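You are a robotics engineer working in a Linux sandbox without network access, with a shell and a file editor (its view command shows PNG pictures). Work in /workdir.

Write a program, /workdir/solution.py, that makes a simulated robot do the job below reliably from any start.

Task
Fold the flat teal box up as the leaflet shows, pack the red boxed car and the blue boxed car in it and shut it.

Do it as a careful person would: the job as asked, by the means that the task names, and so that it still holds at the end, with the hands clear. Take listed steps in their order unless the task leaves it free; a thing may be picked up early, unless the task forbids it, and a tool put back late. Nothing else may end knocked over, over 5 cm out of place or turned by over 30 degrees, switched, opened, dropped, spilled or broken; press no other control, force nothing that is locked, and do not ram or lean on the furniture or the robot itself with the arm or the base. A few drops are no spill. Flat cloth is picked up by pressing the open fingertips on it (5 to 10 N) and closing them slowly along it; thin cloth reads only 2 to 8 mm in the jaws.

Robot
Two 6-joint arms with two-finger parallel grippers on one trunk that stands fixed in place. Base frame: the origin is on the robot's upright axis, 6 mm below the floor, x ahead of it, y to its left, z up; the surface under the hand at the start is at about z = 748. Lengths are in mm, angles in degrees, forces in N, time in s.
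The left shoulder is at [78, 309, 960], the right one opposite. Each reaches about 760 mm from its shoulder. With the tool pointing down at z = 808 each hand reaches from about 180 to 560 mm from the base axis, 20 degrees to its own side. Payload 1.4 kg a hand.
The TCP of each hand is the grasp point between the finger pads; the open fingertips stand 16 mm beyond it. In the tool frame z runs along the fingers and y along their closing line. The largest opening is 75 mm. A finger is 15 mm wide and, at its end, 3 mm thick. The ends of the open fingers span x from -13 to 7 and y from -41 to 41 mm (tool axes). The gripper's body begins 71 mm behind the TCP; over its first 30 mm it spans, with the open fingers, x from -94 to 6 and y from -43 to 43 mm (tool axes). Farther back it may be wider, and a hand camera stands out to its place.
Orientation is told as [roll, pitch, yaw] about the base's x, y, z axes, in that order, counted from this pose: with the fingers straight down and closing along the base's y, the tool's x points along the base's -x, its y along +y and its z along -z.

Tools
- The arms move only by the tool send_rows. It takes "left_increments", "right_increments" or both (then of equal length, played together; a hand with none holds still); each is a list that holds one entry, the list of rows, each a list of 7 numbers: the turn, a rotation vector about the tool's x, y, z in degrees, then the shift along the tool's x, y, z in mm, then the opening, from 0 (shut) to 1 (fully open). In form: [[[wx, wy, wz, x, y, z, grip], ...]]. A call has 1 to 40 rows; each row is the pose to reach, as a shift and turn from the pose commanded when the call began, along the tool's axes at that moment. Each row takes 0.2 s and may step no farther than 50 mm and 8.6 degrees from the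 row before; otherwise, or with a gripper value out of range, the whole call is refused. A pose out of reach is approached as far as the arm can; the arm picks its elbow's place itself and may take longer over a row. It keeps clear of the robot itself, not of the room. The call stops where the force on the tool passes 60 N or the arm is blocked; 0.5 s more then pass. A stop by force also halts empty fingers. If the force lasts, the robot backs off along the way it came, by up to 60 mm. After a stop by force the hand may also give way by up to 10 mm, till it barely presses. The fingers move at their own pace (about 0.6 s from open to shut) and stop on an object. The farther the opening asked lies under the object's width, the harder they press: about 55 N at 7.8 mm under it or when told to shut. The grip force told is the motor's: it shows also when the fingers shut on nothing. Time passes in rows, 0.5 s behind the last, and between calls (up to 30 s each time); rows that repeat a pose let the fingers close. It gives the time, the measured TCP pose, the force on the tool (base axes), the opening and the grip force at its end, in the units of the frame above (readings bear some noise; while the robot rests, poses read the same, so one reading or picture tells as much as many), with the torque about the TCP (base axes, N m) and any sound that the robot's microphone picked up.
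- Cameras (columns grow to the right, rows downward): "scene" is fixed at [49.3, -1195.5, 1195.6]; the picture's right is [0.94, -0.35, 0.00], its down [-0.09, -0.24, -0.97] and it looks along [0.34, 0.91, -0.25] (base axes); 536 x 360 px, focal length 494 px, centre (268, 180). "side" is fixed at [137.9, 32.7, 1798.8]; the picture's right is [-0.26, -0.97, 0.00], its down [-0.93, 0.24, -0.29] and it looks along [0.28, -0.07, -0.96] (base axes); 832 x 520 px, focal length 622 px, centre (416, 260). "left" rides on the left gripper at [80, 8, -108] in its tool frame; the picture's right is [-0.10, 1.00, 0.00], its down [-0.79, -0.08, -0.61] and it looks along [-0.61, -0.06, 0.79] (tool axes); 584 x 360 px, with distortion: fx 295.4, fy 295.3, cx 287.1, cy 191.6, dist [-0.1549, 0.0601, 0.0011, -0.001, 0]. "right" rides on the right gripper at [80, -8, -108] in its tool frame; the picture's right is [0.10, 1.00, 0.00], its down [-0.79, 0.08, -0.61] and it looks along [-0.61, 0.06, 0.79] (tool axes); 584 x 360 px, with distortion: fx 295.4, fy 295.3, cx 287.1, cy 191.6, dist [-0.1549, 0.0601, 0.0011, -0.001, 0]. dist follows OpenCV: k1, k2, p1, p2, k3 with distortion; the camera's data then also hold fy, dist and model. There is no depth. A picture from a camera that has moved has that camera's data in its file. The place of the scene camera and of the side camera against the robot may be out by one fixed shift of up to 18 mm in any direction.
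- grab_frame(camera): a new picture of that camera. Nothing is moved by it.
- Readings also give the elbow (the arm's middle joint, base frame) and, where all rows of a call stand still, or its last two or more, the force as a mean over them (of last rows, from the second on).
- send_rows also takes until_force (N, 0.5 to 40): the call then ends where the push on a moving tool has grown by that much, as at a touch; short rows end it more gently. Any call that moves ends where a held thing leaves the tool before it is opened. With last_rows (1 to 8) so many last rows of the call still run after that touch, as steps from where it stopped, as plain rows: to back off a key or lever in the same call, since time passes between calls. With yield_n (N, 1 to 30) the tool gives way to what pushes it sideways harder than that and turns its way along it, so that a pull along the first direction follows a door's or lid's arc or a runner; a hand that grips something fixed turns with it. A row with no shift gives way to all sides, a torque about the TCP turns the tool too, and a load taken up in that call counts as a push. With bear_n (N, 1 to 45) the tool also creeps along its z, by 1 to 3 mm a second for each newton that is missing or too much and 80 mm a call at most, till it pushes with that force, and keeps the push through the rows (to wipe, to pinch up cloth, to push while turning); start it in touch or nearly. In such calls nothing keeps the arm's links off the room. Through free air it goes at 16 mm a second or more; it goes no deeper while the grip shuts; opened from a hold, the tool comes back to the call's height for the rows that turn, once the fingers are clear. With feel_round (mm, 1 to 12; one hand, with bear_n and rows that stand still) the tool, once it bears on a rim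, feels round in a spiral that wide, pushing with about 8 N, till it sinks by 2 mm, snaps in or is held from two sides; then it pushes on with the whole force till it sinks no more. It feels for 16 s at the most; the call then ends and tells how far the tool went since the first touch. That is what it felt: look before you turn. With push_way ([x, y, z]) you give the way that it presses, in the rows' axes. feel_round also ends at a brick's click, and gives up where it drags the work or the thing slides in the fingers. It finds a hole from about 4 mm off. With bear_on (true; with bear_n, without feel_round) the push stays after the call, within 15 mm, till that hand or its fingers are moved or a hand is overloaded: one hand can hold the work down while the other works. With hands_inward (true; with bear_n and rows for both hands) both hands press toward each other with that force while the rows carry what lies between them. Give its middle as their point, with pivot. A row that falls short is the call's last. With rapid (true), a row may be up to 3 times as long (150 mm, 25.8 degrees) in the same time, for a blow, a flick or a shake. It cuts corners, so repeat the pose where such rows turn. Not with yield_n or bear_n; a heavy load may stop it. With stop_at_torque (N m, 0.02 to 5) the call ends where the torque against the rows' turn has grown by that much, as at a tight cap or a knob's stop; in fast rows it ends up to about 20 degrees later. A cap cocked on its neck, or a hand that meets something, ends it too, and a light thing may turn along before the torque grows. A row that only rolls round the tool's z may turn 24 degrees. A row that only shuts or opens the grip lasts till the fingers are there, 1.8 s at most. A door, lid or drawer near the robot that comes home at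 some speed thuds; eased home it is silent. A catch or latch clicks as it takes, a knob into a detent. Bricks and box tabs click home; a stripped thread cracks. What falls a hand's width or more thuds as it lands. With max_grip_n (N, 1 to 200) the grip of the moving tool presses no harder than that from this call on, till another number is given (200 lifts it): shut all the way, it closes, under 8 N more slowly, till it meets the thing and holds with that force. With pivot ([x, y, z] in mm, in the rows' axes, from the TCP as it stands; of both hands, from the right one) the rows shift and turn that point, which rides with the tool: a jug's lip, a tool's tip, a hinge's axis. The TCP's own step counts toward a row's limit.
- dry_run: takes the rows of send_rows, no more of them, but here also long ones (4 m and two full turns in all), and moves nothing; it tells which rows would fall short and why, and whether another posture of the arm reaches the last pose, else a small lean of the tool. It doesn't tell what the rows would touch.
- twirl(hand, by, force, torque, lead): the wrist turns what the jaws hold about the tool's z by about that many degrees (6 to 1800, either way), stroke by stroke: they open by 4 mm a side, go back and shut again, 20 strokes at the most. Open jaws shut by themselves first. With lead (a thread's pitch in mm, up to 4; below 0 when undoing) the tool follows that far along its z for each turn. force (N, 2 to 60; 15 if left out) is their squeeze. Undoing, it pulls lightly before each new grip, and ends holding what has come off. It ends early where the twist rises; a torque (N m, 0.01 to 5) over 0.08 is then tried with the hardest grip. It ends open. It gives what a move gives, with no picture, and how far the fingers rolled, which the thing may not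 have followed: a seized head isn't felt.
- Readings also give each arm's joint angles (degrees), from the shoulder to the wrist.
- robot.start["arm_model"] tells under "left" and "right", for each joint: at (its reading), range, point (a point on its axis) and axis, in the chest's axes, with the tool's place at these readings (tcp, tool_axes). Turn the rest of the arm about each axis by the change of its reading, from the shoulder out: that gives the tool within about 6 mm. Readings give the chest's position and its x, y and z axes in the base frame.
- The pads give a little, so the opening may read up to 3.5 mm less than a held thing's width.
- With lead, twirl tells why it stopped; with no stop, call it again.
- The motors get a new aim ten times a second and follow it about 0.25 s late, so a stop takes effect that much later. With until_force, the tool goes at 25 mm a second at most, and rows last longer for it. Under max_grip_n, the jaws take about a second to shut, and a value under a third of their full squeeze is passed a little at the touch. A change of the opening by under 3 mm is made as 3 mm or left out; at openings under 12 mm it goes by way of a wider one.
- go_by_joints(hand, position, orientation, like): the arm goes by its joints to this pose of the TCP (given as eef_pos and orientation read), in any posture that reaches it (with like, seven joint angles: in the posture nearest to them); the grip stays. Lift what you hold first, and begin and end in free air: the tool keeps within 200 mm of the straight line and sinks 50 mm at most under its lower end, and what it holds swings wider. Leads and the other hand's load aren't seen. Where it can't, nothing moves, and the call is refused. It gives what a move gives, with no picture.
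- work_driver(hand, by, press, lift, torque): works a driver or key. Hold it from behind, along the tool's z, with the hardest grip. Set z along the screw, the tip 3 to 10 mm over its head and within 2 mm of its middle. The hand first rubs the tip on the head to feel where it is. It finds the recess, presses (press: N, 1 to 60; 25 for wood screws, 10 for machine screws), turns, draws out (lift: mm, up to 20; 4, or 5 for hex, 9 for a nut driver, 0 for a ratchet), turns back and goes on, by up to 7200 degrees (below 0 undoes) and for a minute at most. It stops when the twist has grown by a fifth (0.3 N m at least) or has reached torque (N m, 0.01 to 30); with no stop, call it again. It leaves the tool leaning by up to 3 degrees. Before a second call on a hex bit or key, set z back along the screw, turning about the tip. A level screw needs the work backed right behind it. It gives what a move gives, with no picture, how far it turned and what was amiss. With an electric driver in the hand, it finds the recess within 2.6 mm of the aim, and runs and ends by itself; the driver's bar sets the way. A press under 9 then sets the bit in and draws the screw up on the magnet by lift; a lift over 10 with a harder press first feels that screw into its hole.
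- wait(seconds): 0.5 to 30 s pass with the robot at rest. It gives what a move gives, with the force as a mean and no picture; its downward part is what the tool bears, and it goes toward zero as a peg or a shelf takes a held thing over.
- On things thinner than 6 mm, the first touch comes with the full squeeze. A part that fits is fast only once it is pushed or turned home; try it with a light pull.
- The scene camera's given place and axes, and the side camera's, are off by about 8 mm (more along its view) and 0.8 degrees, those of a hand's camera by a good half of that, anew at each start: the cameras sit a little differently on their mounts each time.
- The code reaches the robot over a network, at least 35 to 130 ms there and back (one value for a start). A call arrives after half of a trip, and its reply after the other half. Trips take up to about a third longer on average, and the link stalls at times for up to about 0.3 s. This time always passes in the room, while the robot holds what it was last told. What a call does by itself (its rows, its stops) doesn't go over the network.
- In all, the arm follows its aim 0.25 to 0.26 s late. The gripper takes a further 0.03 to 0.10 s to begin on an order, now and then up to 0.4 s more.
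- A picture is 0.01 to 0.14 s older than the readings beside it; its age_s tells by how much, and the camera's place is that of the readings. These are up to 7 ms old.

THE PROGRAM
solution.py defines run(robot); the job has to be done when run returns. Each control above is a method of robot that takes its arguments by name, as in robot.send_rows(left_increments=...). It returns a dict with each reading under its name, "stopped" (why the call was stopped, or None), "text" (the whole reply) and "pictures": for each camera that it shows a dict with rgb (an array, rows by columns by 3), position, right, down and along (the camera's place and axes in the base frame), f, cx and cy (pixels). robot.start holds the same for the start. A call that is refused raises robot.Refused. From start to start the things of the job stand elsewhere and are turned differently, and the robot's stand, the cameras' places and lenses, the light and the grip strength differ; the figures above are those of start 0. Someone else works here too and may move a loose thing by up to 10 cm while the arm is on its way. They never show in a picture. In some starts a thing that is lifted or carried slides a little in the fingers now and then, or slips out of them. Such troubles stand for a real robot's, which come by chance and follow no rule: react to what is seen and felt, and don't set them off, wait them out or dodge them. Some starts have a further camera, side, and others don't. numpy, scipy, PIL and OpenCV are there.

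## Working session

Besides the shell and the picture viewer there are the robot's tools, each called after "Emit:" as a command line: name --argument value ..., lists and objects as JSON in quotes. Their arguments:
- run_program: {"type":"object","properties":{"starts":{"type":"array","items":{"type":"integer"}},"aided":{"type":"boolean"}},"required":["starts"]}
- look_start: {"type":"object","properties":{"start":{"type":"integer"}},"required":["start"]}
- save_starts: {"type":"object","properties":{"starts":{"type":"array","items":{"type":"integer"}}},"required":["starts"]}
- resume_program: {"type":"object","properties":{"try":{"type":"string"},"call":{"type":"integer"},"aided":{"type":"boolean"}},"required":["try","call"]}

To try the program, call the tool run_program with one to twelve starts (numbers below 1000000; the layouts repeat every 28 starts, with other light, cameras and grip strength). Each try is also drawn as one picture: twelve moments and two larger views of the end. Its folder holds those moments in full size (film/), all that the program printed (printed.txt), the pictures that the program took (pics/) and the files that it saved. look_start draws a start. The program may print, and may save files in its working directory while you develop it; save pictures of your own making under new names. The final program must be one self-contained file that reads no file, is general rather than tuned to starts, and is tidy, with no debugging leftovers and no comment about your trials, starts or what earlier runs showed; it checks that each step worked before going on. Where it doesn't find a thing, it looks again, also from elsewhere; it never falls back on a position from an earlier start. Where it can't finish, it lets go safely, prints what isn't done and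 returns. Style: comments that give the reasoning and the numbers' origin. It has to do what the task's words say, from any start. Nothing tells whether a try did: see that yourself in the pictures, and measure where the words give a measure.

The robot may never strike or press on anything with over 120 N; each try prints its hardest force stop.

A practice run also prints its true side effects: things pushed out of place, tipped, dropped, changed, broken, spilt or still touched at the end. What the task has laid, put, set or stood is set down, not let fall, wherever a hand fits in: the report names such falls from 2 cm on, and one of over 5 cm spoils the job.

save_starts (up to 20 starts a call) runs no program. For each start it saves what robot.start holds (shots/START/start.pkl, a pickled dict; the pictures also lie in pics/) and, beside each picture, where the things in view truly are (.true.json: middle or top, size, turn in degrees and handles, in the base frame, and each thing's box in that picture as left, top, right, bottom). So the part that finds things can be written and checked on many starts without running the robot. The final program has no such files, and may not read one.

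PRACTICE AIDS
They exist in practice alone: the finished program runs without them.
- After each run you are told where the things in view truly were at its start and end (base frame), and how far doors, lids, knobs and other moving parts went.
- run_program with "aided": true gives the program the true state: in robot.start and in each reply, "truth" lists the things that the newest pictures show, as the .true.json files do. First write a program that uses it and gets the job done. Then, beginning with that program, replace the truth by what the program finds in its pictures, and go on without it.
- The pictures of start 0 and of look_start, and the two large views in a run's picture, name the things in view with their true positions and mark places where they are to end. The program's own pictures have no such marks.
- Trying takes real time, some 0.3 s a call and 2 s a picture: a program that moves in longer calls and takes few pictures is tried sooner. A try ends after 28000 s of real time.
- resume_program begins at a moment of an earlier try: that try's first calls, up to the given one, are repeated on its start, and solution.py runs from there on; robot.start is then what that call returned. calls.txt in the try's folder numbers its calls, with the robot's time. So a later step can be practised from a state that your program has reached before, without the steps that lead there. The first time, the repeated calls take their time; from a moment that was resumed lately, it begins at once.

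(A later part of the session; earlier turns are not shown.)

```bash
cd /workdir && cat src/g_*.py
```

```text
# ------------------------------------------------- keeping track of the work

# Views of the left hand, mirrored for the right: x and y looked at, the
# camera's heading, lean and its heading, distance.  The first is for parking.
SURVEY = ((430, 225, 160, 15, 160, 380), (430, 50, 135, 15, 135, 390),
          (430, 30, 85, 12, 110, 360), (420, 0, 185, 18, 125, 340))
CAR_VIEWS = ((470, 200, 175, 12, 170, 310), (320, 190, 100, 5, 60, 330), (260, 310, 50, 15, 270, 340),
             (340, 290, 150, -8, 150, 340), (540, 210, 200, 5, 150, 340))
# Where the cars wait (x, y, the camera's heading), clear of the box at every stage.
WAITING = {'red': (492, 215, 180), 'blue': (248, -242, 270)}


class Bench:
    """What is known of the box and the cars, and the looks that keep it true."""

    def __init__(self, robot):
        self.link = Link(robot)
        self.arms = self.left, self.right = self.link.arms
        self.frame = Frame(vec(390, 0, 740), 0.0)       # the first search starts here
        self.angles = dict.fromkeys(NAMES, 0.0)
        self.loose = {}                                 # creases that can spring back, with their range
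        self.unsure = {}                                # those of them that were worked since last seen
        self.place = None                               # where the box should be: x, y, yaw
        self.holder = self.carrier = None               # the arm that holds a wall, or a car
        self.cars = {}
        self.edge = 0                                   # x of the table's edge where the blue car is to wait

    def other(self, arm):
        return self.right if arm is self.left else self.left

    def on_table(self, x, y, yaw=0):
        return Frame(vec(x, y, self.frame.origin[2]), yaw)

    def viewpoint(self, arm, x, y, camera, lean, toward, distance):
        R = tool(arm.sign * camera, lean, arm.sign * toward)
        # This line of sight runs through the part of the picture that the hand leaves free.
        eye = self.on_table(x, arm.sign * y).origin - R @ vec(-.38, 0, .925) * distance
        return Pose(eye - R @ vec(80, 0, -108), R, OPEN, np.zeros(6))

    def view_from(self, arm, viewpoint):
        arm.travel(self.viewpoint(arm, *viewpoint))
        arm.trim()
        return View(arm, self.link.picture(arm))

    def park(self, *arms):
        self.link.travel({arm: self.viewpoint(arm, *SURVEY[0]) for arm in arms}, rest=0, grip=200)

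    def survey(self):
        """Find the flat blank, the cars and the table's edge, and calibrate the arms on the blank."""
        self.park(*self.arms)
        views, sights = [], []
        for arm in self.arms:
            views += [self.view_from(arm, viewpoint) for viewpoint in SURVEY]
            self.park(arm)
            self.other(arm).neighbour = arm.balls(arm.q)
        for view in views:
            frames = [view.search(self.on_table(390, 0, yaw), {}, 200, 30, 12) for yaw in range(-120, 181, 60)]
            fit = view.fit(max(frames, key=lambda f: f[0])[1], {}, UNCALIBRATED,
                           reaches=(24, 16, 12, 8, 5, 2.5, 2.5))
            DEV.look(self, view, fit, 'survey')  #dev
            if fit.share > 0.8 and fit.found > 100:
                sights.append((view, fit))
        expect(all(sum(view.arm is arm for view, _ in sights) >= 3 for arm in self.arms), 'the blank is not in sight')
        self.frame = calibrate(self.arms, sights)
        for view in views:
            view.locate()
        self.edge = table_edge(views, self.frame, WAITING['blue'][1])
        DEV.say('edge', self.edge)  #dev
        self.cars = {colour: find_car(views, colour, self.on_table(400, 180 * arm.sign).origin, 280)
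                     for colour, arm in zip(('red', 'blue'), self.arms)}
        DEV.anchor(self)  #dev

    # The box

    def fit_box(self, view, frame):
        angles = dict(self.angles)
        play = {name: 3 if abs(angle) > 5 or name in self.unsure else 0.7 for name, angle in angles.items()}
        fit = view.fit(frame, angles, play=play, skip=self.unsure)
        for name in filter(self.unsure.get, NAMES):
            angles[name] = fit.angles[name] = view.scan(fit, name, *self.unsure[name])
        if self.unsure:
            fit = view.fit(self.on_table(*fit.frame.origin[:2], fit.frame.yaw), angles, play=play,
                           reaches=(5, 3.5, 2.5, 2.5))
        return fit

    def look(self, arm):
        """Bring the box's place and its creases up to date from this hand's camera."""
        def merit(fit):
            return fit.found * fit.share

        view = View(arm, self.link.picture(arm))
        fit = max((self.fit_box(view, frame) for frame in
                   (self.frame, view.search(self.frame, self.angles, 32, 8, 4)[1])), key=merit)
        if fit.share < 0.7:
            wide = view.search(self.frame, self.angles, 126, 42, 7)[1]
            fit = max(fit, self.fit_box(view, view.search(wide, self.angles, 20, 8, 4)[1]), key=merit)
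        DEV.look(self, view, fit, 'look')  #dev
        expect(fit.share > 0.55 and fit.found > 30, 'the box does not look as it should')
        arm.frame, self.frame = fit.frame, self.on_table(*fit.frame.origin[:2], fit.frame.yaw)
        for name, doubt in zip(NAMES, np.sqrt(np.diag(fit.covariance))[6:]):
            if doubt < 2.6 and name in self.loose:
                self.angles[name] = fit.angles[name]
                self.unsure.pop(name, None)
            elif name in self.unsure and abs(fit.angles[name]) < 15 and fit.seen[name] > 8:
                self.angles[name] = 0               # from above, a flat panel looks like a slightly raised one
        return view

    def find_box(self):
        """Look from farther off, with all loose creases in doubt."""
        for viewpoint, arm in product(SURVEY[:0:-1], self.arms):
            self.unsure = dict(self.loose)
            arm.travel(self.viewpoint(arm, *viewpoint))
            try:
                return self.look(arm)
            except Trouble:
                continue
            finally:
                self.park(arm)
        raise Trouble('the box is not in sight')

    def worked(self, name, peak):
        """Card that was bent to `peak` springs back to a good half of it."""
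        self.angles[name] = max(self.angles[name], 0.58 * (peak - 14))
        high = np.clip(peak, self.loose.get(name, (0, 0))[1], 108)
        self.loose[name] = self.unsure[name] = (-40 if 'ear' in name else 0, high)

    def is_at(self, place, slack=1):
        return (norm(self.frame.origin[:2] - place[:2]) < 16 * slack
                and abs(wrap(self.frame.yaw - place[2])) < 5 * slack)

    def hover(self, arm, point, R, gap=OPEN):
        """Go to a point above the work, look, and set the jaws."""
        arm.frame = self.frame
        self.link.travel({arm: arm.at(point, R, OPEN)}, rest=2, grip=200)
        arm.trim()
        try:
            view = self.look(arm)
        except Trouble:                     # a wall may be seen edge-on, or too little of the outline
            arm.go(arm.at(point * (0.8, 0.6, 1) + Z * 25, R, OPEN), rest=2)
            view = self.look(arm)
        expect(not self.place or self.is_at(self.place, 2.5), 'the box has left its place')
        arm.go(arm.at(point, R, OPEN), arm.at(point, R, gap))
        return view

    # The cars

    def arm_for(self, colour):
        return self.left if colour == 'red' else self.right

    def seek_car(self, colour):
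        """Unless a car's place is known, look from more and more places, on its own side first."""
        for arm in sorted(self.arms, key=lambda arm: arm is not self.arm_for(colour)):
            if self.cars[colour].score > CAR_SCORE:
                return
            views = []
            for viewpoint in CAR_VIEWS + SURVEY[1:3]:
                views.append(self.view_from(arm, viewpoint))
                self.cars[colour] = find_car(views, colour, self.on_table(400, 190 * arm.sign).origin, 300)
                DEV.car(self, views, colour)  #dev
                if self.cars[colour].score > CAR_SCORE + 0.08:
                    break
            self.park(arm)
        expect(self.cars[colour].score > CAR_SCORE, f'the {colour} car is not in sight')
```

```bash
cd /workdir && grep -n "def " src/h_*.py; sed -n '/def grasp/,$p' src/h_*.py
```

```text
13:def wall_hold(angle, name='right wall', along=35, lean=10, camera=180):
19:def tipped(hold, edge, angle):
25:def on_car(place, height, opening, camera, pitch=0, cant=0):
33:    def between(self, start, place, t):
41:    def slide(arm, spot, way, R, gap):
49:    def drag(self, x, y):
64:    def pinch(self, arm, hold):
75:    def carry(self, arm, hold, place):
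85:    def unpinch(self, arm, hold):
92:    def let_go(self):
111:    def wall_holds(self, place):
126:    def hold_at(self, arm, hold, place):
135:    def bring(self, place, slack=1):
154:    def grasp(self, arm, place, yaw, toward=None, pitch=0):
164:    def draw_out(self, arm, colour):
174:    def under_lid(self, car):
179:    def pick_car(self, arm, colour, *wish):
208:    def carry_car(self, arm, colour, stops, pitch=0):
214:    def set_car_down(self, arm, colour, place, camera, pitch=0):
239:    def put_aside(self, colour):
260:    def is_packed(self, colour, score=CAR_SCORE):
264:    def slip(self, view, colour, camera):
272:    def pack(self, colour):
    def grasp(self, arm, place, yaw, toward=None, pitch=0):
        """A grasp of a car that is within reach, if any: camera, pitch, cant.  Unless
        told otherwise, the hand is upright with its camera toward the shoulder."""
        home = atan(*(arm.points[0] - place)[1::-1]) % 360
        for lean in sorted(range(-32, 41, 8), key=abs):
            for camera in sorted((yaw % 360, (yaw + 180) % 360), key=lambda c: abs(c - (toward or home))):
                grasp = camera, pitch + lean * cos(home - camera), np.clip(lean * sin(home - camera), -14, 14)
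                if arm.can_reach(on_car(place, 5, OPEN, *grasp), on_car(place, 70, OPEN, *grasp)):
                    return grasp

    def draw_out(self, arm, colour):
        """Slide a car out from under the robot's shelf by the far end of its top."""
        car = self.cars[colour]
        expect(car.place[0] < SHELF_EDGE[0] + 90, f'the {colour} car is out of reach')
        arm.frame, R = Frame(car.place, 0), tool(150 * arm.sign, 44)
        spot, way = heading(car.yaw) * cos(car.yaw) * 26 + vec(4, 0, CAR_HEIGHT), U * (275 - car.place[0])
        arm.travel(arm.at(spot + way + Z * 80, R))
        self.slide(arm, spot, way, R, 0)
        self.cars[colour] = car._replace(place=car.place + 0.85 * way)

    def under_lid(self, car):
        """Whether a hand on this car, about 120 mm long and wide, would meet the raised lid's right wing."""
        u, v, _ = self.frame.from_base(car.place + np.outer((-60, 60), heading(car.yaw))).T
        return self.angles['back wall'] > 20 and np.any((abs(u - 190) < 100) & (abs(v + 70) < 72))

    def pick_car(self, arm, colour, *wish):
        """Grip a car and raise it just off the table."""
        for _ in range(6):
            car = self.cars[colour]
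            expect(not self.under_lid(car), f'the {colour} car lies under the lid')
            grasp = self.grasp(arm, car.place, car.yaw, *wish)
            if not grasp:
                self.draw_out(arm, colour)
                continue
            arm.travel(on_car(car.place, 70, OPEN, *grasp), rest=2)
            arm.trim()
            views = [View(arm, self.link.picture(arm))]
            seen = self.cars[colour] = find_car(views, colour, car.place, 110)
            DEV.car(self, views, colour)  #dev
            expect(seen.score > CAR_SCORE, f'the {colour} car is not where it was')
            if norm(seen.place - car.place) < 15 and abs(wrap(seen.yaw - car.yaw, 180)) < 12:
                break
        else:
            raise Trouble(f'the hand does not get over the {colour} car')
        self.cars[colour] = seen._replace(score=0)       # its place is in doubt until it is set down
        grasp = (grasp[0] + wrap(seen.yaw - grasp[0], 180),) + grasp[1:]
        arm.go(on_car(seen.place, 55, 66, *grasp), on_car(seen.place, 8, 66, *grasp), step=12, rest=1, grip=200)
        expect(norm(arm.pose()[0] - arm.aim.p) < 10, f'the fingers did not get down beside the {colour} car')
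        arm.feel_shut(41 + 0.3 * abs(grasp[2]), CAR_GRIP)    # canted jaws meet it sooner
        DEV.note(f'gripped {colour} {np.round(grasp)}', arm)  #dev
        self.carrier = arm
        arm.go(on_car(seen.place, 19, arm.aim.opening, *grasp), step=6)
        return grasp[:2]

    def carry_car(self, arm, colour, stops, pitch=0):
        """Carry it by way of (place, height of its underside, camera) stops."""
        arm.go(*(on_car(place, 8 + height, arm.aim.opening, camera, pitch) for place, height, camera in stops),
               step=14, swing=6, rest=1)
        expect(arm.holding, f'the {colour} car has left the fingers')

    def set_car_down(self, arm, colour, place, camera, pitch=0):
        # Aiming low makes up for the arm's friction, so the car stands before it is let go.
        for low in (4, -6):
            arm.go(on_car(place, low, arm.aim.opening, camera, pitch), step=7, rest=2)
            DEV.note(f'set {colour} {arm.pose()[0] - arm.aim.p}', arm)  #dev
            height = arm.pose()[0][2] - arm.aim.p[2] + low
            expect(height < 25, f'the {colour} car does not get down')
            if height < 14:
                break
        opening = arm.width + 12
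        arm.go(on_car(place, 7, arm.aim.opening, camera, pitch), on_car(place, 7, opening, camera, pitch))
        self.carrier = None
        for low in (-6, -25, -35):          # a carton can cling to a pad: the open fingers wipe it off downward
            arm.go(arm.aim._replace(opening=opening), on_car(place, low, opening, camera, pitch), step=9, rest=1)
            arm.go(on_car(place, 75, opening, camera, pitch), step=15)
            arm.jaws(OPEN, rest=2)
            views = [View(arm, self.link.picture(arm))]
            self.cars[colour], clinging = (find_car(views, colour, place + Z * height, 35) for height in (0, 67))
            DEV.car(self, views, colour)  #dev
            if clinging.score < max(self.cars[colour].score, CAR_SCORE + 0.08):
                return
            DEV.say('CLINGS', clinging.score)  #dev
        self.cars[colour] = clinging._replace(score=0)
        raise Trouble(f'the {colour} car clings to a finger')

    def put_aside(self, colour):
        """Move a car to its waiting place, unless the blank still lies there."""
        inward = max(0, self.edge + 32 - WAITING[colour][0])     # well on the table, and still clear of the lid
        x, y, camera = WAITING[colour] + inward * vec(1, -0.6, 0.6)
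        goal = self.on_table(x, y, camera)
        outline = self.frame.from_base(goal.to_base(np.c_[CAR_RIM[:, :2] * (105, 170), 0 * CAR_RIM[:, 0]]))
        if any(panel.covers(outline).any() for panel in PANELS.values()):
            return
        self.seek_car(colour)
        if norm(self.cars[colour].place - goal.origin) < 10 and abs(wrap(self.cars[colour].yaw - camera, 180)) < 20:
            return
        arm = self.arm_for(colour)
        first, pitch = self.pick_car(arm, colour)
        start = self.cars[colour].place
        # The way bends toward the middle of the table, where nothing else stands.
        middle = (start + 2 * goal.origin) / 3 - V * arm.sign * min(30, 0.1 * norm(start - goal.origin))
        self.carry_car(arm, colour, [((start + middle) / 2, 11, (first + camera) / 2),
                                     (middle, 11, camera), (goal.origin, 11, camera)], pitch)
        self.set_car_down(arm, colour, goal.origin, camera, pitch)
        self.park(arm)

    def is_packed(self, colour, score=CAR_SCORE):
        car = self.cars[colour]
        return car.score > score and PANELS['floor'].covers(self.frame.from_base(car.place) * 1.25)

    def slip(self, view, colour, camera):
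        """How far a car has slid in the fingers.  Its size in the picture tells how far down."""
        held, steps = view.tip - Z * 8 - heading(camera) * 6, np.arange(-21, 22, 1.5)
        slips = np.array(list(product(steps, (-1.5, 0, 1.5), steps[steps < 5]))) @ turn(Z * camera).T
        scores = car_scores({view: car_images(view, colour)}, held + slips, camera, self.cars[colour].length, 1.5)
        DEV.slip(self, view, colour, Car(held + slips[scores.argmax()], camera, self.cars[colour].length, scores.max()), held)  #dev
        return slips[scores.argmax()]

    def pack(self, colour):
        """Set a car in its half of the tray.  It goes low as far as it can."""
        arm = self.arm_for(colour)
        self.seek_car(colour)
        if self.is_packed(colour):
            return
        half = vec(3, 30 * arm.sign, CARD)
        if arm is self.left:
            beside, camera, lean = self.frame.to_base((0, 125, 0)), (self.frame.yaw + 180) % 360, 0
            before = camera
        else:                               # between the lid and the robot's body, leaning off the lid
            beside, camera, lean, before = self.frame.to_base((100, -130, 0)), self.frame.yaw % 360, 8, 264
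        (first, pitch), goal = self.pick_car(arm, colour, before, lean), self.frame.to_base(half)
        self.carry_car(arm, colour, [((self.cars[colour].place + beside) / 2, 11, (first + before) / 2),
                                     (beside, 11, before), (beside, OVER_WALL, before)], pitch)
        sag = max(0, arm.aim.p[2] - arm.pose()[0][2])
        over = OVER_WALL + sag - self.slip(View(arm, self.link.picture(arm)), colour, before)[2] / 2
        self.carry_car(arm, colour, [(beside, over, before), ((beside + goal) / 2, over, before),
                                     (goal, over - 4, camera)], pitch)
        slip = self.slip(self.look(arm), colour, camera)
        goal, camera = arm.frame.to_base(half) - slip * (1, 1, 0.5), camera + wrap(arm.frame.yaw - camera, 180)
        self.carry_car(arm, colour, [(goal, over - 4, camera), (goal, 15, camera)], pitch)
        self.set_car_down(arm, colour, goal, camera, pitch)
        expect(self.is_packed(colour), f'the {colour} car is not in the box')
```

```bash
cd /workdir && ls runs/122_start414/ runs/122_start414/pics | tr '\n' ' '; cat rc.py; cat lk.py; tail -20 runs/122_start414/printed.txt | cut -c1-300
```

```text
runs/122_start414/: calls.txt dev.txt film film.png log.pkl looks.pkl pics printed.txt solution.py start.pkl state_1.pkl state_2.pkl state_3.pkl state_4.pkl state_5.pkl state_6.pkl state_7.pkl state_8.pkl  runs/122_start414/pics: 000_left.json 000_left.png 000_right.json 000_right.png 000_scene.json 000_scene.png 000_side.json 000_side.png 003_left.json 003_left.png 006_left.json 006_left.png 008_left.json 008_left.png 011_left.json 011_left.png 014_right.json 014_right.png 017_right.json 017_right.png 019_right.json 019_right.png 022_right.json 022_right.png 026_left.json 026_left.png 087_left.json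 087_left.png 092_right.json 092_right.png 102_right.json 102_right.png 113_right.json 113_right.png 119_right.json 119_right.png 129_right.json 129_right.png 133_right.json 133_right.png 135_right.json 135_right.png 137_right.json 137_right.png 141_right.json 141_right.png 186_right.json 186_right.png 190_right.json 190_right.png 200_right.json 200_right.png 205_right.json 205_right.png 214_right.json 214_right.png 224_right.json 224_right.png 230_right.json 230_right.png 239_right.json 239_right.png 243_left.json 243_left.png 246_right.json 246_right.png 256_left.json 256_left.png 259_right.json 259_right.png 263_left.json 263_left.png 274_right.json 274_right.png 277_right.json 277_right.png 280_right.json 280_right.png 289_left.json 289_left.png 295_left.json 295_left.png 299_left.json 299_left.png 342_left.json 342_left.png 349_right.json 349_right.png 356_right.json 356_right.png 359_right.json 359_right.png 365_right.json 365_right.png 371_right.json 371_right.png 379_right.json 379_right.png 389_right.json 389_right.png 394_right.json 394_right.png 403_right.json 403_right.png 412_right.json 412_right.png 417_right.json 417_right.png 425_right.json 425_right.png 435_right.json 435_right.png 439_right.json 439_right.png 451_left.json 451_left.png 458_left.json 458_left.png 505_left.json 505_left.png 507_left.json 507_left.png 514_left.json 514_left.png 519_right.json 519_right.png 577_left.json 577_left.png 582_right.json 582_right.png 584_right.json 584_right.png 586_right.json 586_right.png 594_right.json 594_right.png 606_left.json 606_left.png 611_right.json 611_right.png 613_right.json 613_right.png 615_right.json 615_right.png 623_right.json 623_right.png 635_left.json 635_left.png 640_right.json 640_right.png 642_right.json 642_right.png 644_right.json 644_right.png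 646_right.json 646_right.png 648_right.json 648_right.png 650_right.json 650_right.png 653_right.json 653_right.png 656_left.json 656_left.png 658_left.json 658_left.png 660_left.json 660_left.png 662_left.json 662_left.png 664_left.json 664_left.png 666_left.json 666_left.png 668_left.json 668_left.png 681_left.json 681_left.png 686_right.json 686_right.png 688_right.json 688_right.png 691_right.json 691_right.png 693_right.json 693_right.png 695_right.json 695_right.png 697_right.json 697_right.png 699_right.json 699_right.png 702_left.json 702_left.png 704_left.json 704_left.png 706_left.json 706_left.png 708_left.json 708_left.png 710_left.json 710_left.png 712_left.json 712_left.png 714_left.json 714_left.png """replay car looks: rc.py run:n ... -> v/rc.png"""
from rl import *
def carview(run,n):
    L=[l for l in load(f'/workdir/runs/{run}/looks.pkl') if l['n']==int(n)][-1]; job,arm=rebuild(run,L); return L,job,View(arm,L['c'])
def drawcar(v,c,k,text):
    im=draw(v,None,k,text)
    for z in (0,CAR_HEIGHT):
        P=c.place+Z*z+np.array([(a*.5,b*.21,0) for a,b in((1,1),(1,-1),(-1,-1),(-1,1))])*c.length@turn(Z*c.yaw).T
        cv2.polylines(im,[((v.pixels(P)+.5)*k).astype(np.int32)],True,(0,255,0) if z else (0,0,0),1)
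    return im
if __name__=='__main__':
    ims=[]
    for a in sys.argv[1:]:
        run,n=a.split(':'); L,job,v=carview(run.replace('_','_start'),n); c=Car(*L['car']) if 'car' in L else Car(NOTHING,0,0,0); ims.append(drawcar(v,c,1.1,f'{a} {c.score:.2f}'))
    ims+=[ims[0]*0]*(len(ims)%2)
    cv2.imwrite('/workdir/v/rc.png',np.vstack([np.hstack(ims[i:i+2]) for i in range(0,len(ims),2)]))
"""show saved looks: lk.py run:n ... -> v/a.png"""
import sys,cv2,numpy as np
from devh import load
ims=[]
for a in sys.argv[1:]:
    run,n=a.split(':'); L=[l for l in load(f'/workdir/runs/{run.replace("_","_start")}/looks.pkl') if l['n']==int(n)][-1]
    im=np.ascontiguousarray(L['c']['rgb'][...,::-1]); cv2.putText(im,a,(5,15),0,0.5,(0,255,255)); ims.append(im)
ims+=[ims[0]*0]*(len(ims)%2)
cv2.imwrite('/workdir/v/a.png',np.vstack([np.hstack(ims[i:i+2]) for i in range(0,len(ims),2)]))
FAILED 8
```

```bash
cd /workdir && python rc.py 122_414:468 122_414:534 122_414:541 122_414:562 122_414:569 122_414:590 122_414:592 122_414:594
```

```text
(no output)
```

View /workdir/v/rc.png

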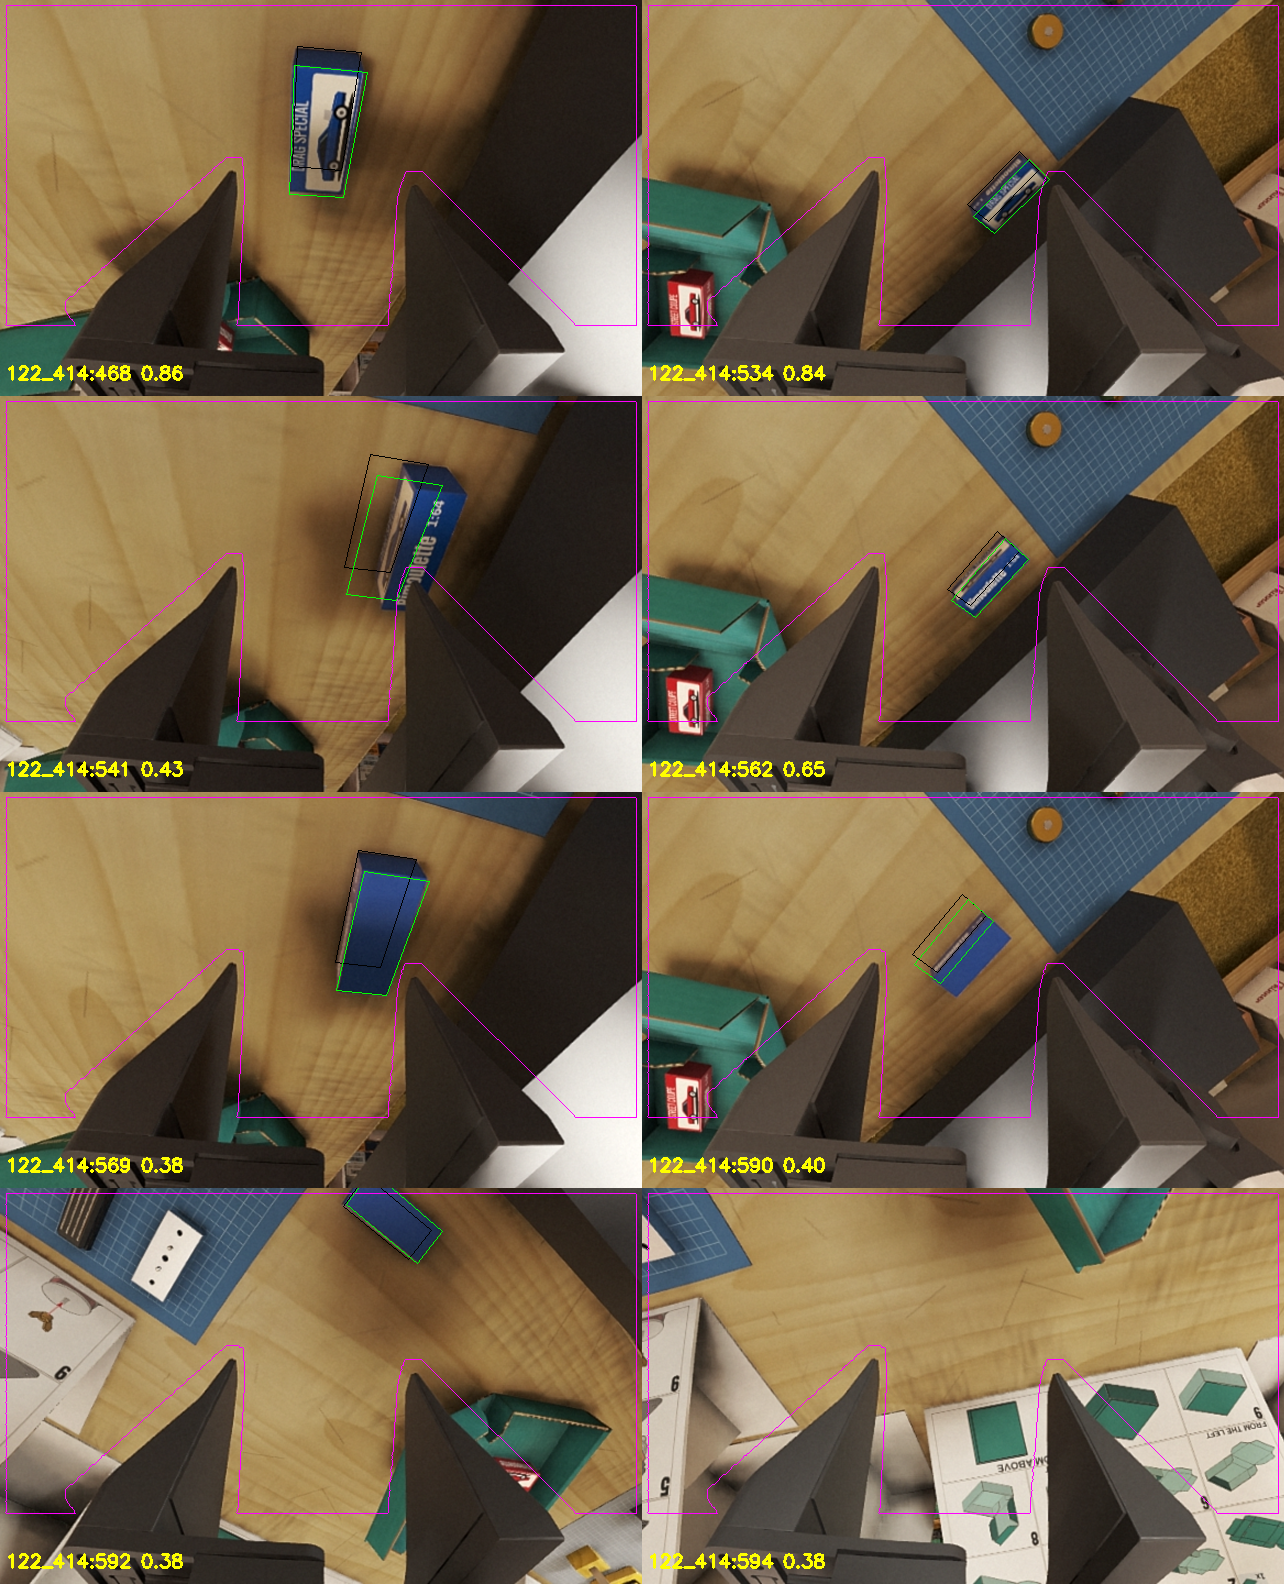

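```bash
cd /workdir && sed -n '1,112p' src/h_*.py; grep -n "SHELF" src/*.py; cat devh.py | head -150
```

```text
# ------------------------------------------------ moving the box and the cars

# Places of the box (x, y, yaw) where both arms reach the creases of a stage.
FOR_SIDES, FOR_FRONT = (336, 0, 0), (398, 22, -49)
FOR_BACK, FOR_WING, FOR_LID = (325, 60, -66), (380, 60, -77), (332, 32, -66)
ASIDE = (365, 75, -48)                      # frees a car that has been moved under the lid
CAR_GRIP = 3.4                              # N: a weak carton gives way at little more
OVER_WALL = 64                              # a car's underside while it crosses a wall of 45 mm
SIDE_WALLS = 'right wall', 'left wall'
FRONT_HOLD = vec(-65.5, 25, 20), tool(270, 15, 90)


def wall_hold(angle, name='right wall', along=35, lean=10, camera=180):
    """Fingertips low on a side wall that stands at `angle`."""
    point = Shape({name: angle}).spot(name, 14, along, CARD / 2)[0]
    return point, turn(PANELS[name].axis * (angle - 90)) @ tool(camera, lean)


def tipped(hold, edge, angle):
    """The hold when the tray is tipped about its floor's edge at u = `edge`."""
    R = turn(V * np.copysign(angle, edge))
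    return U * edge + R @ (hold[0] - U * edge), R @ hold[1]


def on_car(place, height, opening, camera, pitch=0, cant=0):
    """Pose with the fingertips at `height` on both sides of a car.  The pads
    widen away from the camera, so their middle lies 6 mm from the tips."""
    R = tool(camera, np.hypot(pitch, cant), camera + atan(cant, pitch))
    return Pose(place + Z * height + heading(camera) * 6 - TIP * R[:, 2], R, opening, np.zeros(6))


class Mover(Bench):
    def between(self, start, place, t):
        """The box's frame part of the way to a place.  It stays near the robot
        for as long as it can, since the leaflet stands close behind the lid."""
        x, y = place[:2] - start.origin[:2]
        return Frame(start.origin + vec(t * x - t * (1 - t) * abs(x), t * y, 0),
                     start.yaw + t * wrap(place[2] - start.yaw))

    @staticmethod
    def slide(arm, spot, way, R, gap):
        """Draw a thing along with the fingertips, which grip it just better than the table does."""
        press = -Z * 8
        arm.go(arm.at(spot + Z * 8, R, gap), step=15)
        arm.go(arm.at(spot, R, gap), arm.at(spot, R, gap, force=press),
               arm.at(spot + way, R, gap, force=press + 3 * way / max(norm(way), 10)), step=7, rest=1)
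        arm.go(arm.at(spot + way, R, gap), arm.at(spot + way + Z * 100, R, gap), rest=1)

    def drag(self, x, y):
        """Slide the flat blank toward a place."""
        shift = (x, y) - self.frame.origin[:2]
        way = np.r_[shift * 110 / max(110, norm(shift)), 0] @ self.frame.axes
        spot = (self.frame.from_base(self.on_table(385, 0).origin) - way / 2).clip(-60, 60) + Z * CARD
        arm = self.left if self.frame.to_base(spot + way / 2)[1] > 0 else self.right
        camera = 130 * arm.sign - self.frame.yaw
        R = tool(camera, 10, camera)
        self.hover(arm, spot + Z * 85, R)
        self.slide(arm, spot, way, R, OPEN)
        self.frame = Frame(self.frame.to_base(0.85 * way), self.frame.yaw)
        self.look(arm)
        DEV.note('dragged')  #dev
        self.park(arm)

    def pinch(self, arm, hold):
        """Take hold of a standing wall."""
        (point, R), thickness = hold, 8.8 if hold is FRONT_HOLD else 2.2        # as the jaws read them
        self.hover(arm, point - R[:, 2] * 70, R, 32)
        arm.go(arm.at(point, R, 32), step=12)
        expect(arm.tip()[2] < point[2] + 9, 'the fingers did not get down over the wall')
        arm.jaws(0, grip=48, rest=3)
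        DEV.note('pinched', arm)  #dev
        expect(abs(arm.width - thickness) < 1 + thickness / 4, 'the wall is not between the fingers')
        self.holder = arm

    def carry(self, arm, hold, place):
        """Slide the box by the wall that is held."""
        start, poses = arm.frame, []
        for t in np.linspace(0, 1, 6):
            arm.frame = self.between(start, place, t)
            poses.append(arm.at(*hold))
        self.place, self.frame = place, self.on_table(*place)
        arm.go(*poses, step=8, swing=3, rest=2)
        DEV.note('carried', arm)  #dev

    def unpinch(self, arm, hold):
        point, R = hold
        arm.go(arm.at(point, R))
        arm.jaws(24)
        self.holder = None
        arm.go(arm.at(point - R[:, 2] * 65, R, 24), step=20)

    def let_go(self):
        """Ease off, set down a car that is held, and draw back along the fingers."""
        for arm in sorted(self.arms, key=lambda arm: arm is self.holder):
            p, R = arm.pose()
            here, height = Pose(p, R, arm.aim.opening, np.zeros(6)), p[2] - self.frame.origin[2]
            with suppress(Trouble):
                arm.travel(here)
                if arm is self.carrier and arm.holding:
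                    arm.go(here._replace(p=p - Z * (height - TIP - 6)), step=7, rest=2)
            with suppress(Trouble):
                arm.jaws(min(OPEN, arm.width + 16) if arm.width > 1 else 0)
                arm.go(arm.aim._replace(p=arm.aim.p - R[:, 2] * np.clip(170 - height, 0, 80)), step=15)
        self.holder = self.carrier = None
        for arm in self.arms:
            with suppress(Trouble):
                self.park(arm)
                self.link.resync(arm)
        DEV.note('let go')  #dev

    def wall_holds(self, place):
        """Holds by which an arm gets the box to a place or part of the way, the best first."""
src/b_arm.py:10:SHELF_EDGE = vec(168, 893)                  # x and z of the robot's own shelf under its shoulders
src/b_arm.py:247:        return min(norm(np.maximum(centre[::2] - SHELF_EDGE, 0)) - radius for centre, radius in self.balls(q))
src/h_move.py:167:        expect(car.place[0] < SHELF_EDGE[0] + 90, f'the {colour} car is out of reach')
"""development hooks: logging, truth, checkpoints"""
import pickle, numpy as np
from lib0 import SHORT
np.set_printoptions(precision=1,suppress=True,linewidth=170)
LONG={v:k for k,v in {'LS':'left wall','RS':'right wall','LFE':'left front ear','RFE':'right front ear','LBE':'left back ear','RBE':'right back ear','FW':'front wall','WT':'wall top','IW':'inner wall','BW':'back wall','LID':'lid','LW':'left wing','RW':'right wing','FL':'flap'}.items()}
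def load(path):
    f=open(path,'rb'); L=[]
    while 1:
        try: L.append(pickle.load(f))
        except EOFError: return L
class Counted:
    def __init__(s,r): s._r=r; s.start=r.start; s.Refused=r.Refused; DEV.take(r.start)
    def __getattr__(s,k):
        f=getattr(s._r,k)
        def g(**a):
            DEV.n+=1; r=f(**a); DEV.take(r); return r
        return g
class Dev:
    n=0; t=0; tips=[]; ang={}; seen={}; box=None; cars=[]; truth=[]; verbose=True; dry=False
    def take(s,r):
        s.t=r.get('t',s.t); s.truth=r.get('truth',[]); cars=[]
        for t in s.truth:
            n=t['name']
            if n=='flat teal box': s.box=[*t['centre'],(t['yaw']+270)%360-180,t['tilt']]
            elif n[14:] in SHORT: s.ang[SHORT[n[14:]]]=t['now']
            elif n=='boxed car': cars.append(t)
        s.cars=cars
    def dump(s,name,x):
        if not s.dry:
            with open(name,'ab') as f: pickle.dump(x,f)
    def say(s,*a):
        if not s.dry:
            with open('dev.txt','a') as f: print(f'{s.n} {s.t:.0f}s',*a,file=f)
    def log(s,link,todo):
        r=link.reply; note=[l for l in r['text'].split('\n') if not l.startswith(('stops so far','t:','left_','right_','left joints','right joints','chest','truth'))]
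        if note: s.say('NOTE',note)
        s.dump('log.pkl',dict(n=s.n,t=r['t'],cars=s.cars,box=s.box,**{a.name:dict(frm=a.sent,path=np.array([q for q,_ in todo.get(a,[])[:40]]),q=a.q,w=a.width,bias=a.bias,F=r[a.name+'_ft_force'],tip=a.tip(),pose=a.pose()) for a in link.arms}))
    def note(s,tag,arm=None,side=None):
        ch=' '.join(f'{k}{v:.0f}' for k,v in sorted(s.ang.items()) if abs(v-s.seen.get(k,0))>1.5 and not s.seen.update({k:v}))
        b=s.box and ' '.join(f'{x:.0f}' for x in s.box)
        s.say(tag,*([arm.tip(side),arm.width,f'g{arm.squeeze:.0f}'] if arm else []),'' if b==s.seen.get('box') else f'<{b}>',ch); s.seen['box']=b
    off=None
    def rel(s,frame):
        "frame error against the truth, in the box's axes, less the calibration's own shift"
        from box import Frame,vec,wrap
        if not s.box or s.off is None: return ''
        t=Frame(s.off.to_base(vec(*s.box[:3])),s.box[3]+s.off.yaw); return np.r_[t.from_base(frame.origin),wrap(frame.yaw-t.yaw)]
    def anchor(s,job):
        from box import Frame,vec,turn,Z
        if not s.box: return
        y=job.frame.yaw-s.box[3]; s.off=Frame(job.frame.origin-turn(Z*y)@vec(*s.box[:3]),y); s.say('anchor',job.frame.origin-s.box[:3],round(y,1))
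        for c in job.cars: s.car(job,[],c)
    def keep(s,job,view,**k):
        a=view.arm; s.dump('looks.pkl',dict(n=s.n,h=a.name,c=view.lens,q=view.q,arms=[(b.q,b.width,b.errors) for b in job.arms],shift=a.shift,frame=tuple(job.frame),angles=dict(job.angles),unsure=dict(job.unsure),ang=dict(s.ang),box=s.box,cars=s.cars,**k))
    def look(s,job,view,fit,tag):
        s.keep(job,view,tag=tag,fit=(fit.angles,fit.axes,fit.origin))
        if tag=='survey': return
        d=np.sqrt(np.diag(fit.covariance))[6:]
        s.say(tag,view.arm.name[0],f'{fit.share:.2f}/{fit.found}',s.rel(fit.frame),*[f"{LONG[k]}{'?' if k in job.unsure else ''}{a:.0f}/{s.ang.get(LONG[k],0):.0f}~{e:.1f}" for (k,a),e in zip(fit.angles.items(),d) if k in LONG and (k in job.unsure or s.ang and abs(a-s.ang.get(LONG[k],0))>4)])
    def tips_seen(s,job,arm,side,tag=''):
        "both fingertips in the box frame as the camera tells them, against the readings"
        from box import View,UNCALIBRATED,vec,turn
        if s.dry: return
        v=View(arm,job.link.picture(arm)); ang={k:s.ang.get(n,0) for k,n in LONG.items()}
        f=v.fit(arm.frame,ang,UNCALIBRATED,reaches=(16,12,8,5,2.5,2.5)); p,R=arm.pose()
        s.keep(job,v,tag='tips')
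        s.note(f"{tag} {f.share:.2f}/{f.found} seen {(p+arm.fingertip(R,arm.width,arm.frame.axes@side)-f.origin)@f.axes} {(p+arm.fingertip(R,arm.width,-arm.frame.axes@side)-f.origin)@f.axes} read {arm.tip(-side)} F{job.link.reply[arm.name+'_ft_force']} g{job.link.reply[arm.name+'_finger_force']}",arm,side)
    def trouble(s,e):
        import traceback
        s.note('TROUBLE '+str(e)+' '+' '.join(f'{f.name}:{f.lineno}' for f in traceback.extract_tb(e.__traceback__)[1:] if f.name not in ('expect','go','move','play')))
    def views(s,job):
        from box import vec,tool
        for arm,vp in ((job.left,(325,60,75,-10,75,260)),(job.left,(325,60,115,10,115,240)),(job.right,(325,-60,156,10,156,240))):
            try: arm.travel(job.viewpoint(arm,*vp)); s.peek(job,arm); job.park(arm)
            except Exception as e: s.say('view',e)
    def peek(s,job,arm):
        from box import View
        if not s.dry: s.keep(job,View(arm,job.link.picture(arm)),tag='peek')
    def car(s,job,views,colour):
        from box import wrap,vec
        c=job.cars[colour]; e=''
        if views: s.keep(job,views[-1],tag='car',colour=colour,car=tuple(c))
        if s.cars and s.off is not None:
            t=min(s.cars,key=lambda t:np.linalg.norm(t['centre']-c.place)); e=np.r_[(c.place-s.off.to_base(t['centre']))[:2],wrap(c.yaw-t['yaw']-s.off.yaw,180)]
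        s.say('car',colour,c.place,f'{c.yaw:.0f} score {c.score:.2f} err',e)
    def slip(s,job,view,colour,seen,held):
        if s.dry: return
        s.keep(job,view,tag='slip',colour=colour,car=tuple(seen)); p,R=view.arm.pose(); e=''
        if s.cars: t=min(s.cars,key=lambda t:np.linalg.norm(t['centre']-p)); e=f"true {(t['centre']-p)@R} tilt {t['tilt']}"
        s.say('slip',colour,(seen.place-held)@R,seen.length,job.cars[colour].length,f'{seen.score:.2f}',e)
    def save(s,job,name):
        if s.dry: return
        l=job.link; r,rep=l.robot,l.reply; l.robot=l.reply=None
        pickle.dump((job,s.n,s.ang,s.off),open(f'state_{name}.pkl','wb')); l.robot,l.reply=r,rep; s.say('SAVED',name)
    def restore(s,robot,path):
        job,s.n,ang,s.off=pickle.load(open(path,'rb')); s.ang.update(ang); job.link.robot=Counted(robot); job.link.reply=robot.start; job.link.__dict__.setdefault("clicks",0); return job
DEV=Dev()
```

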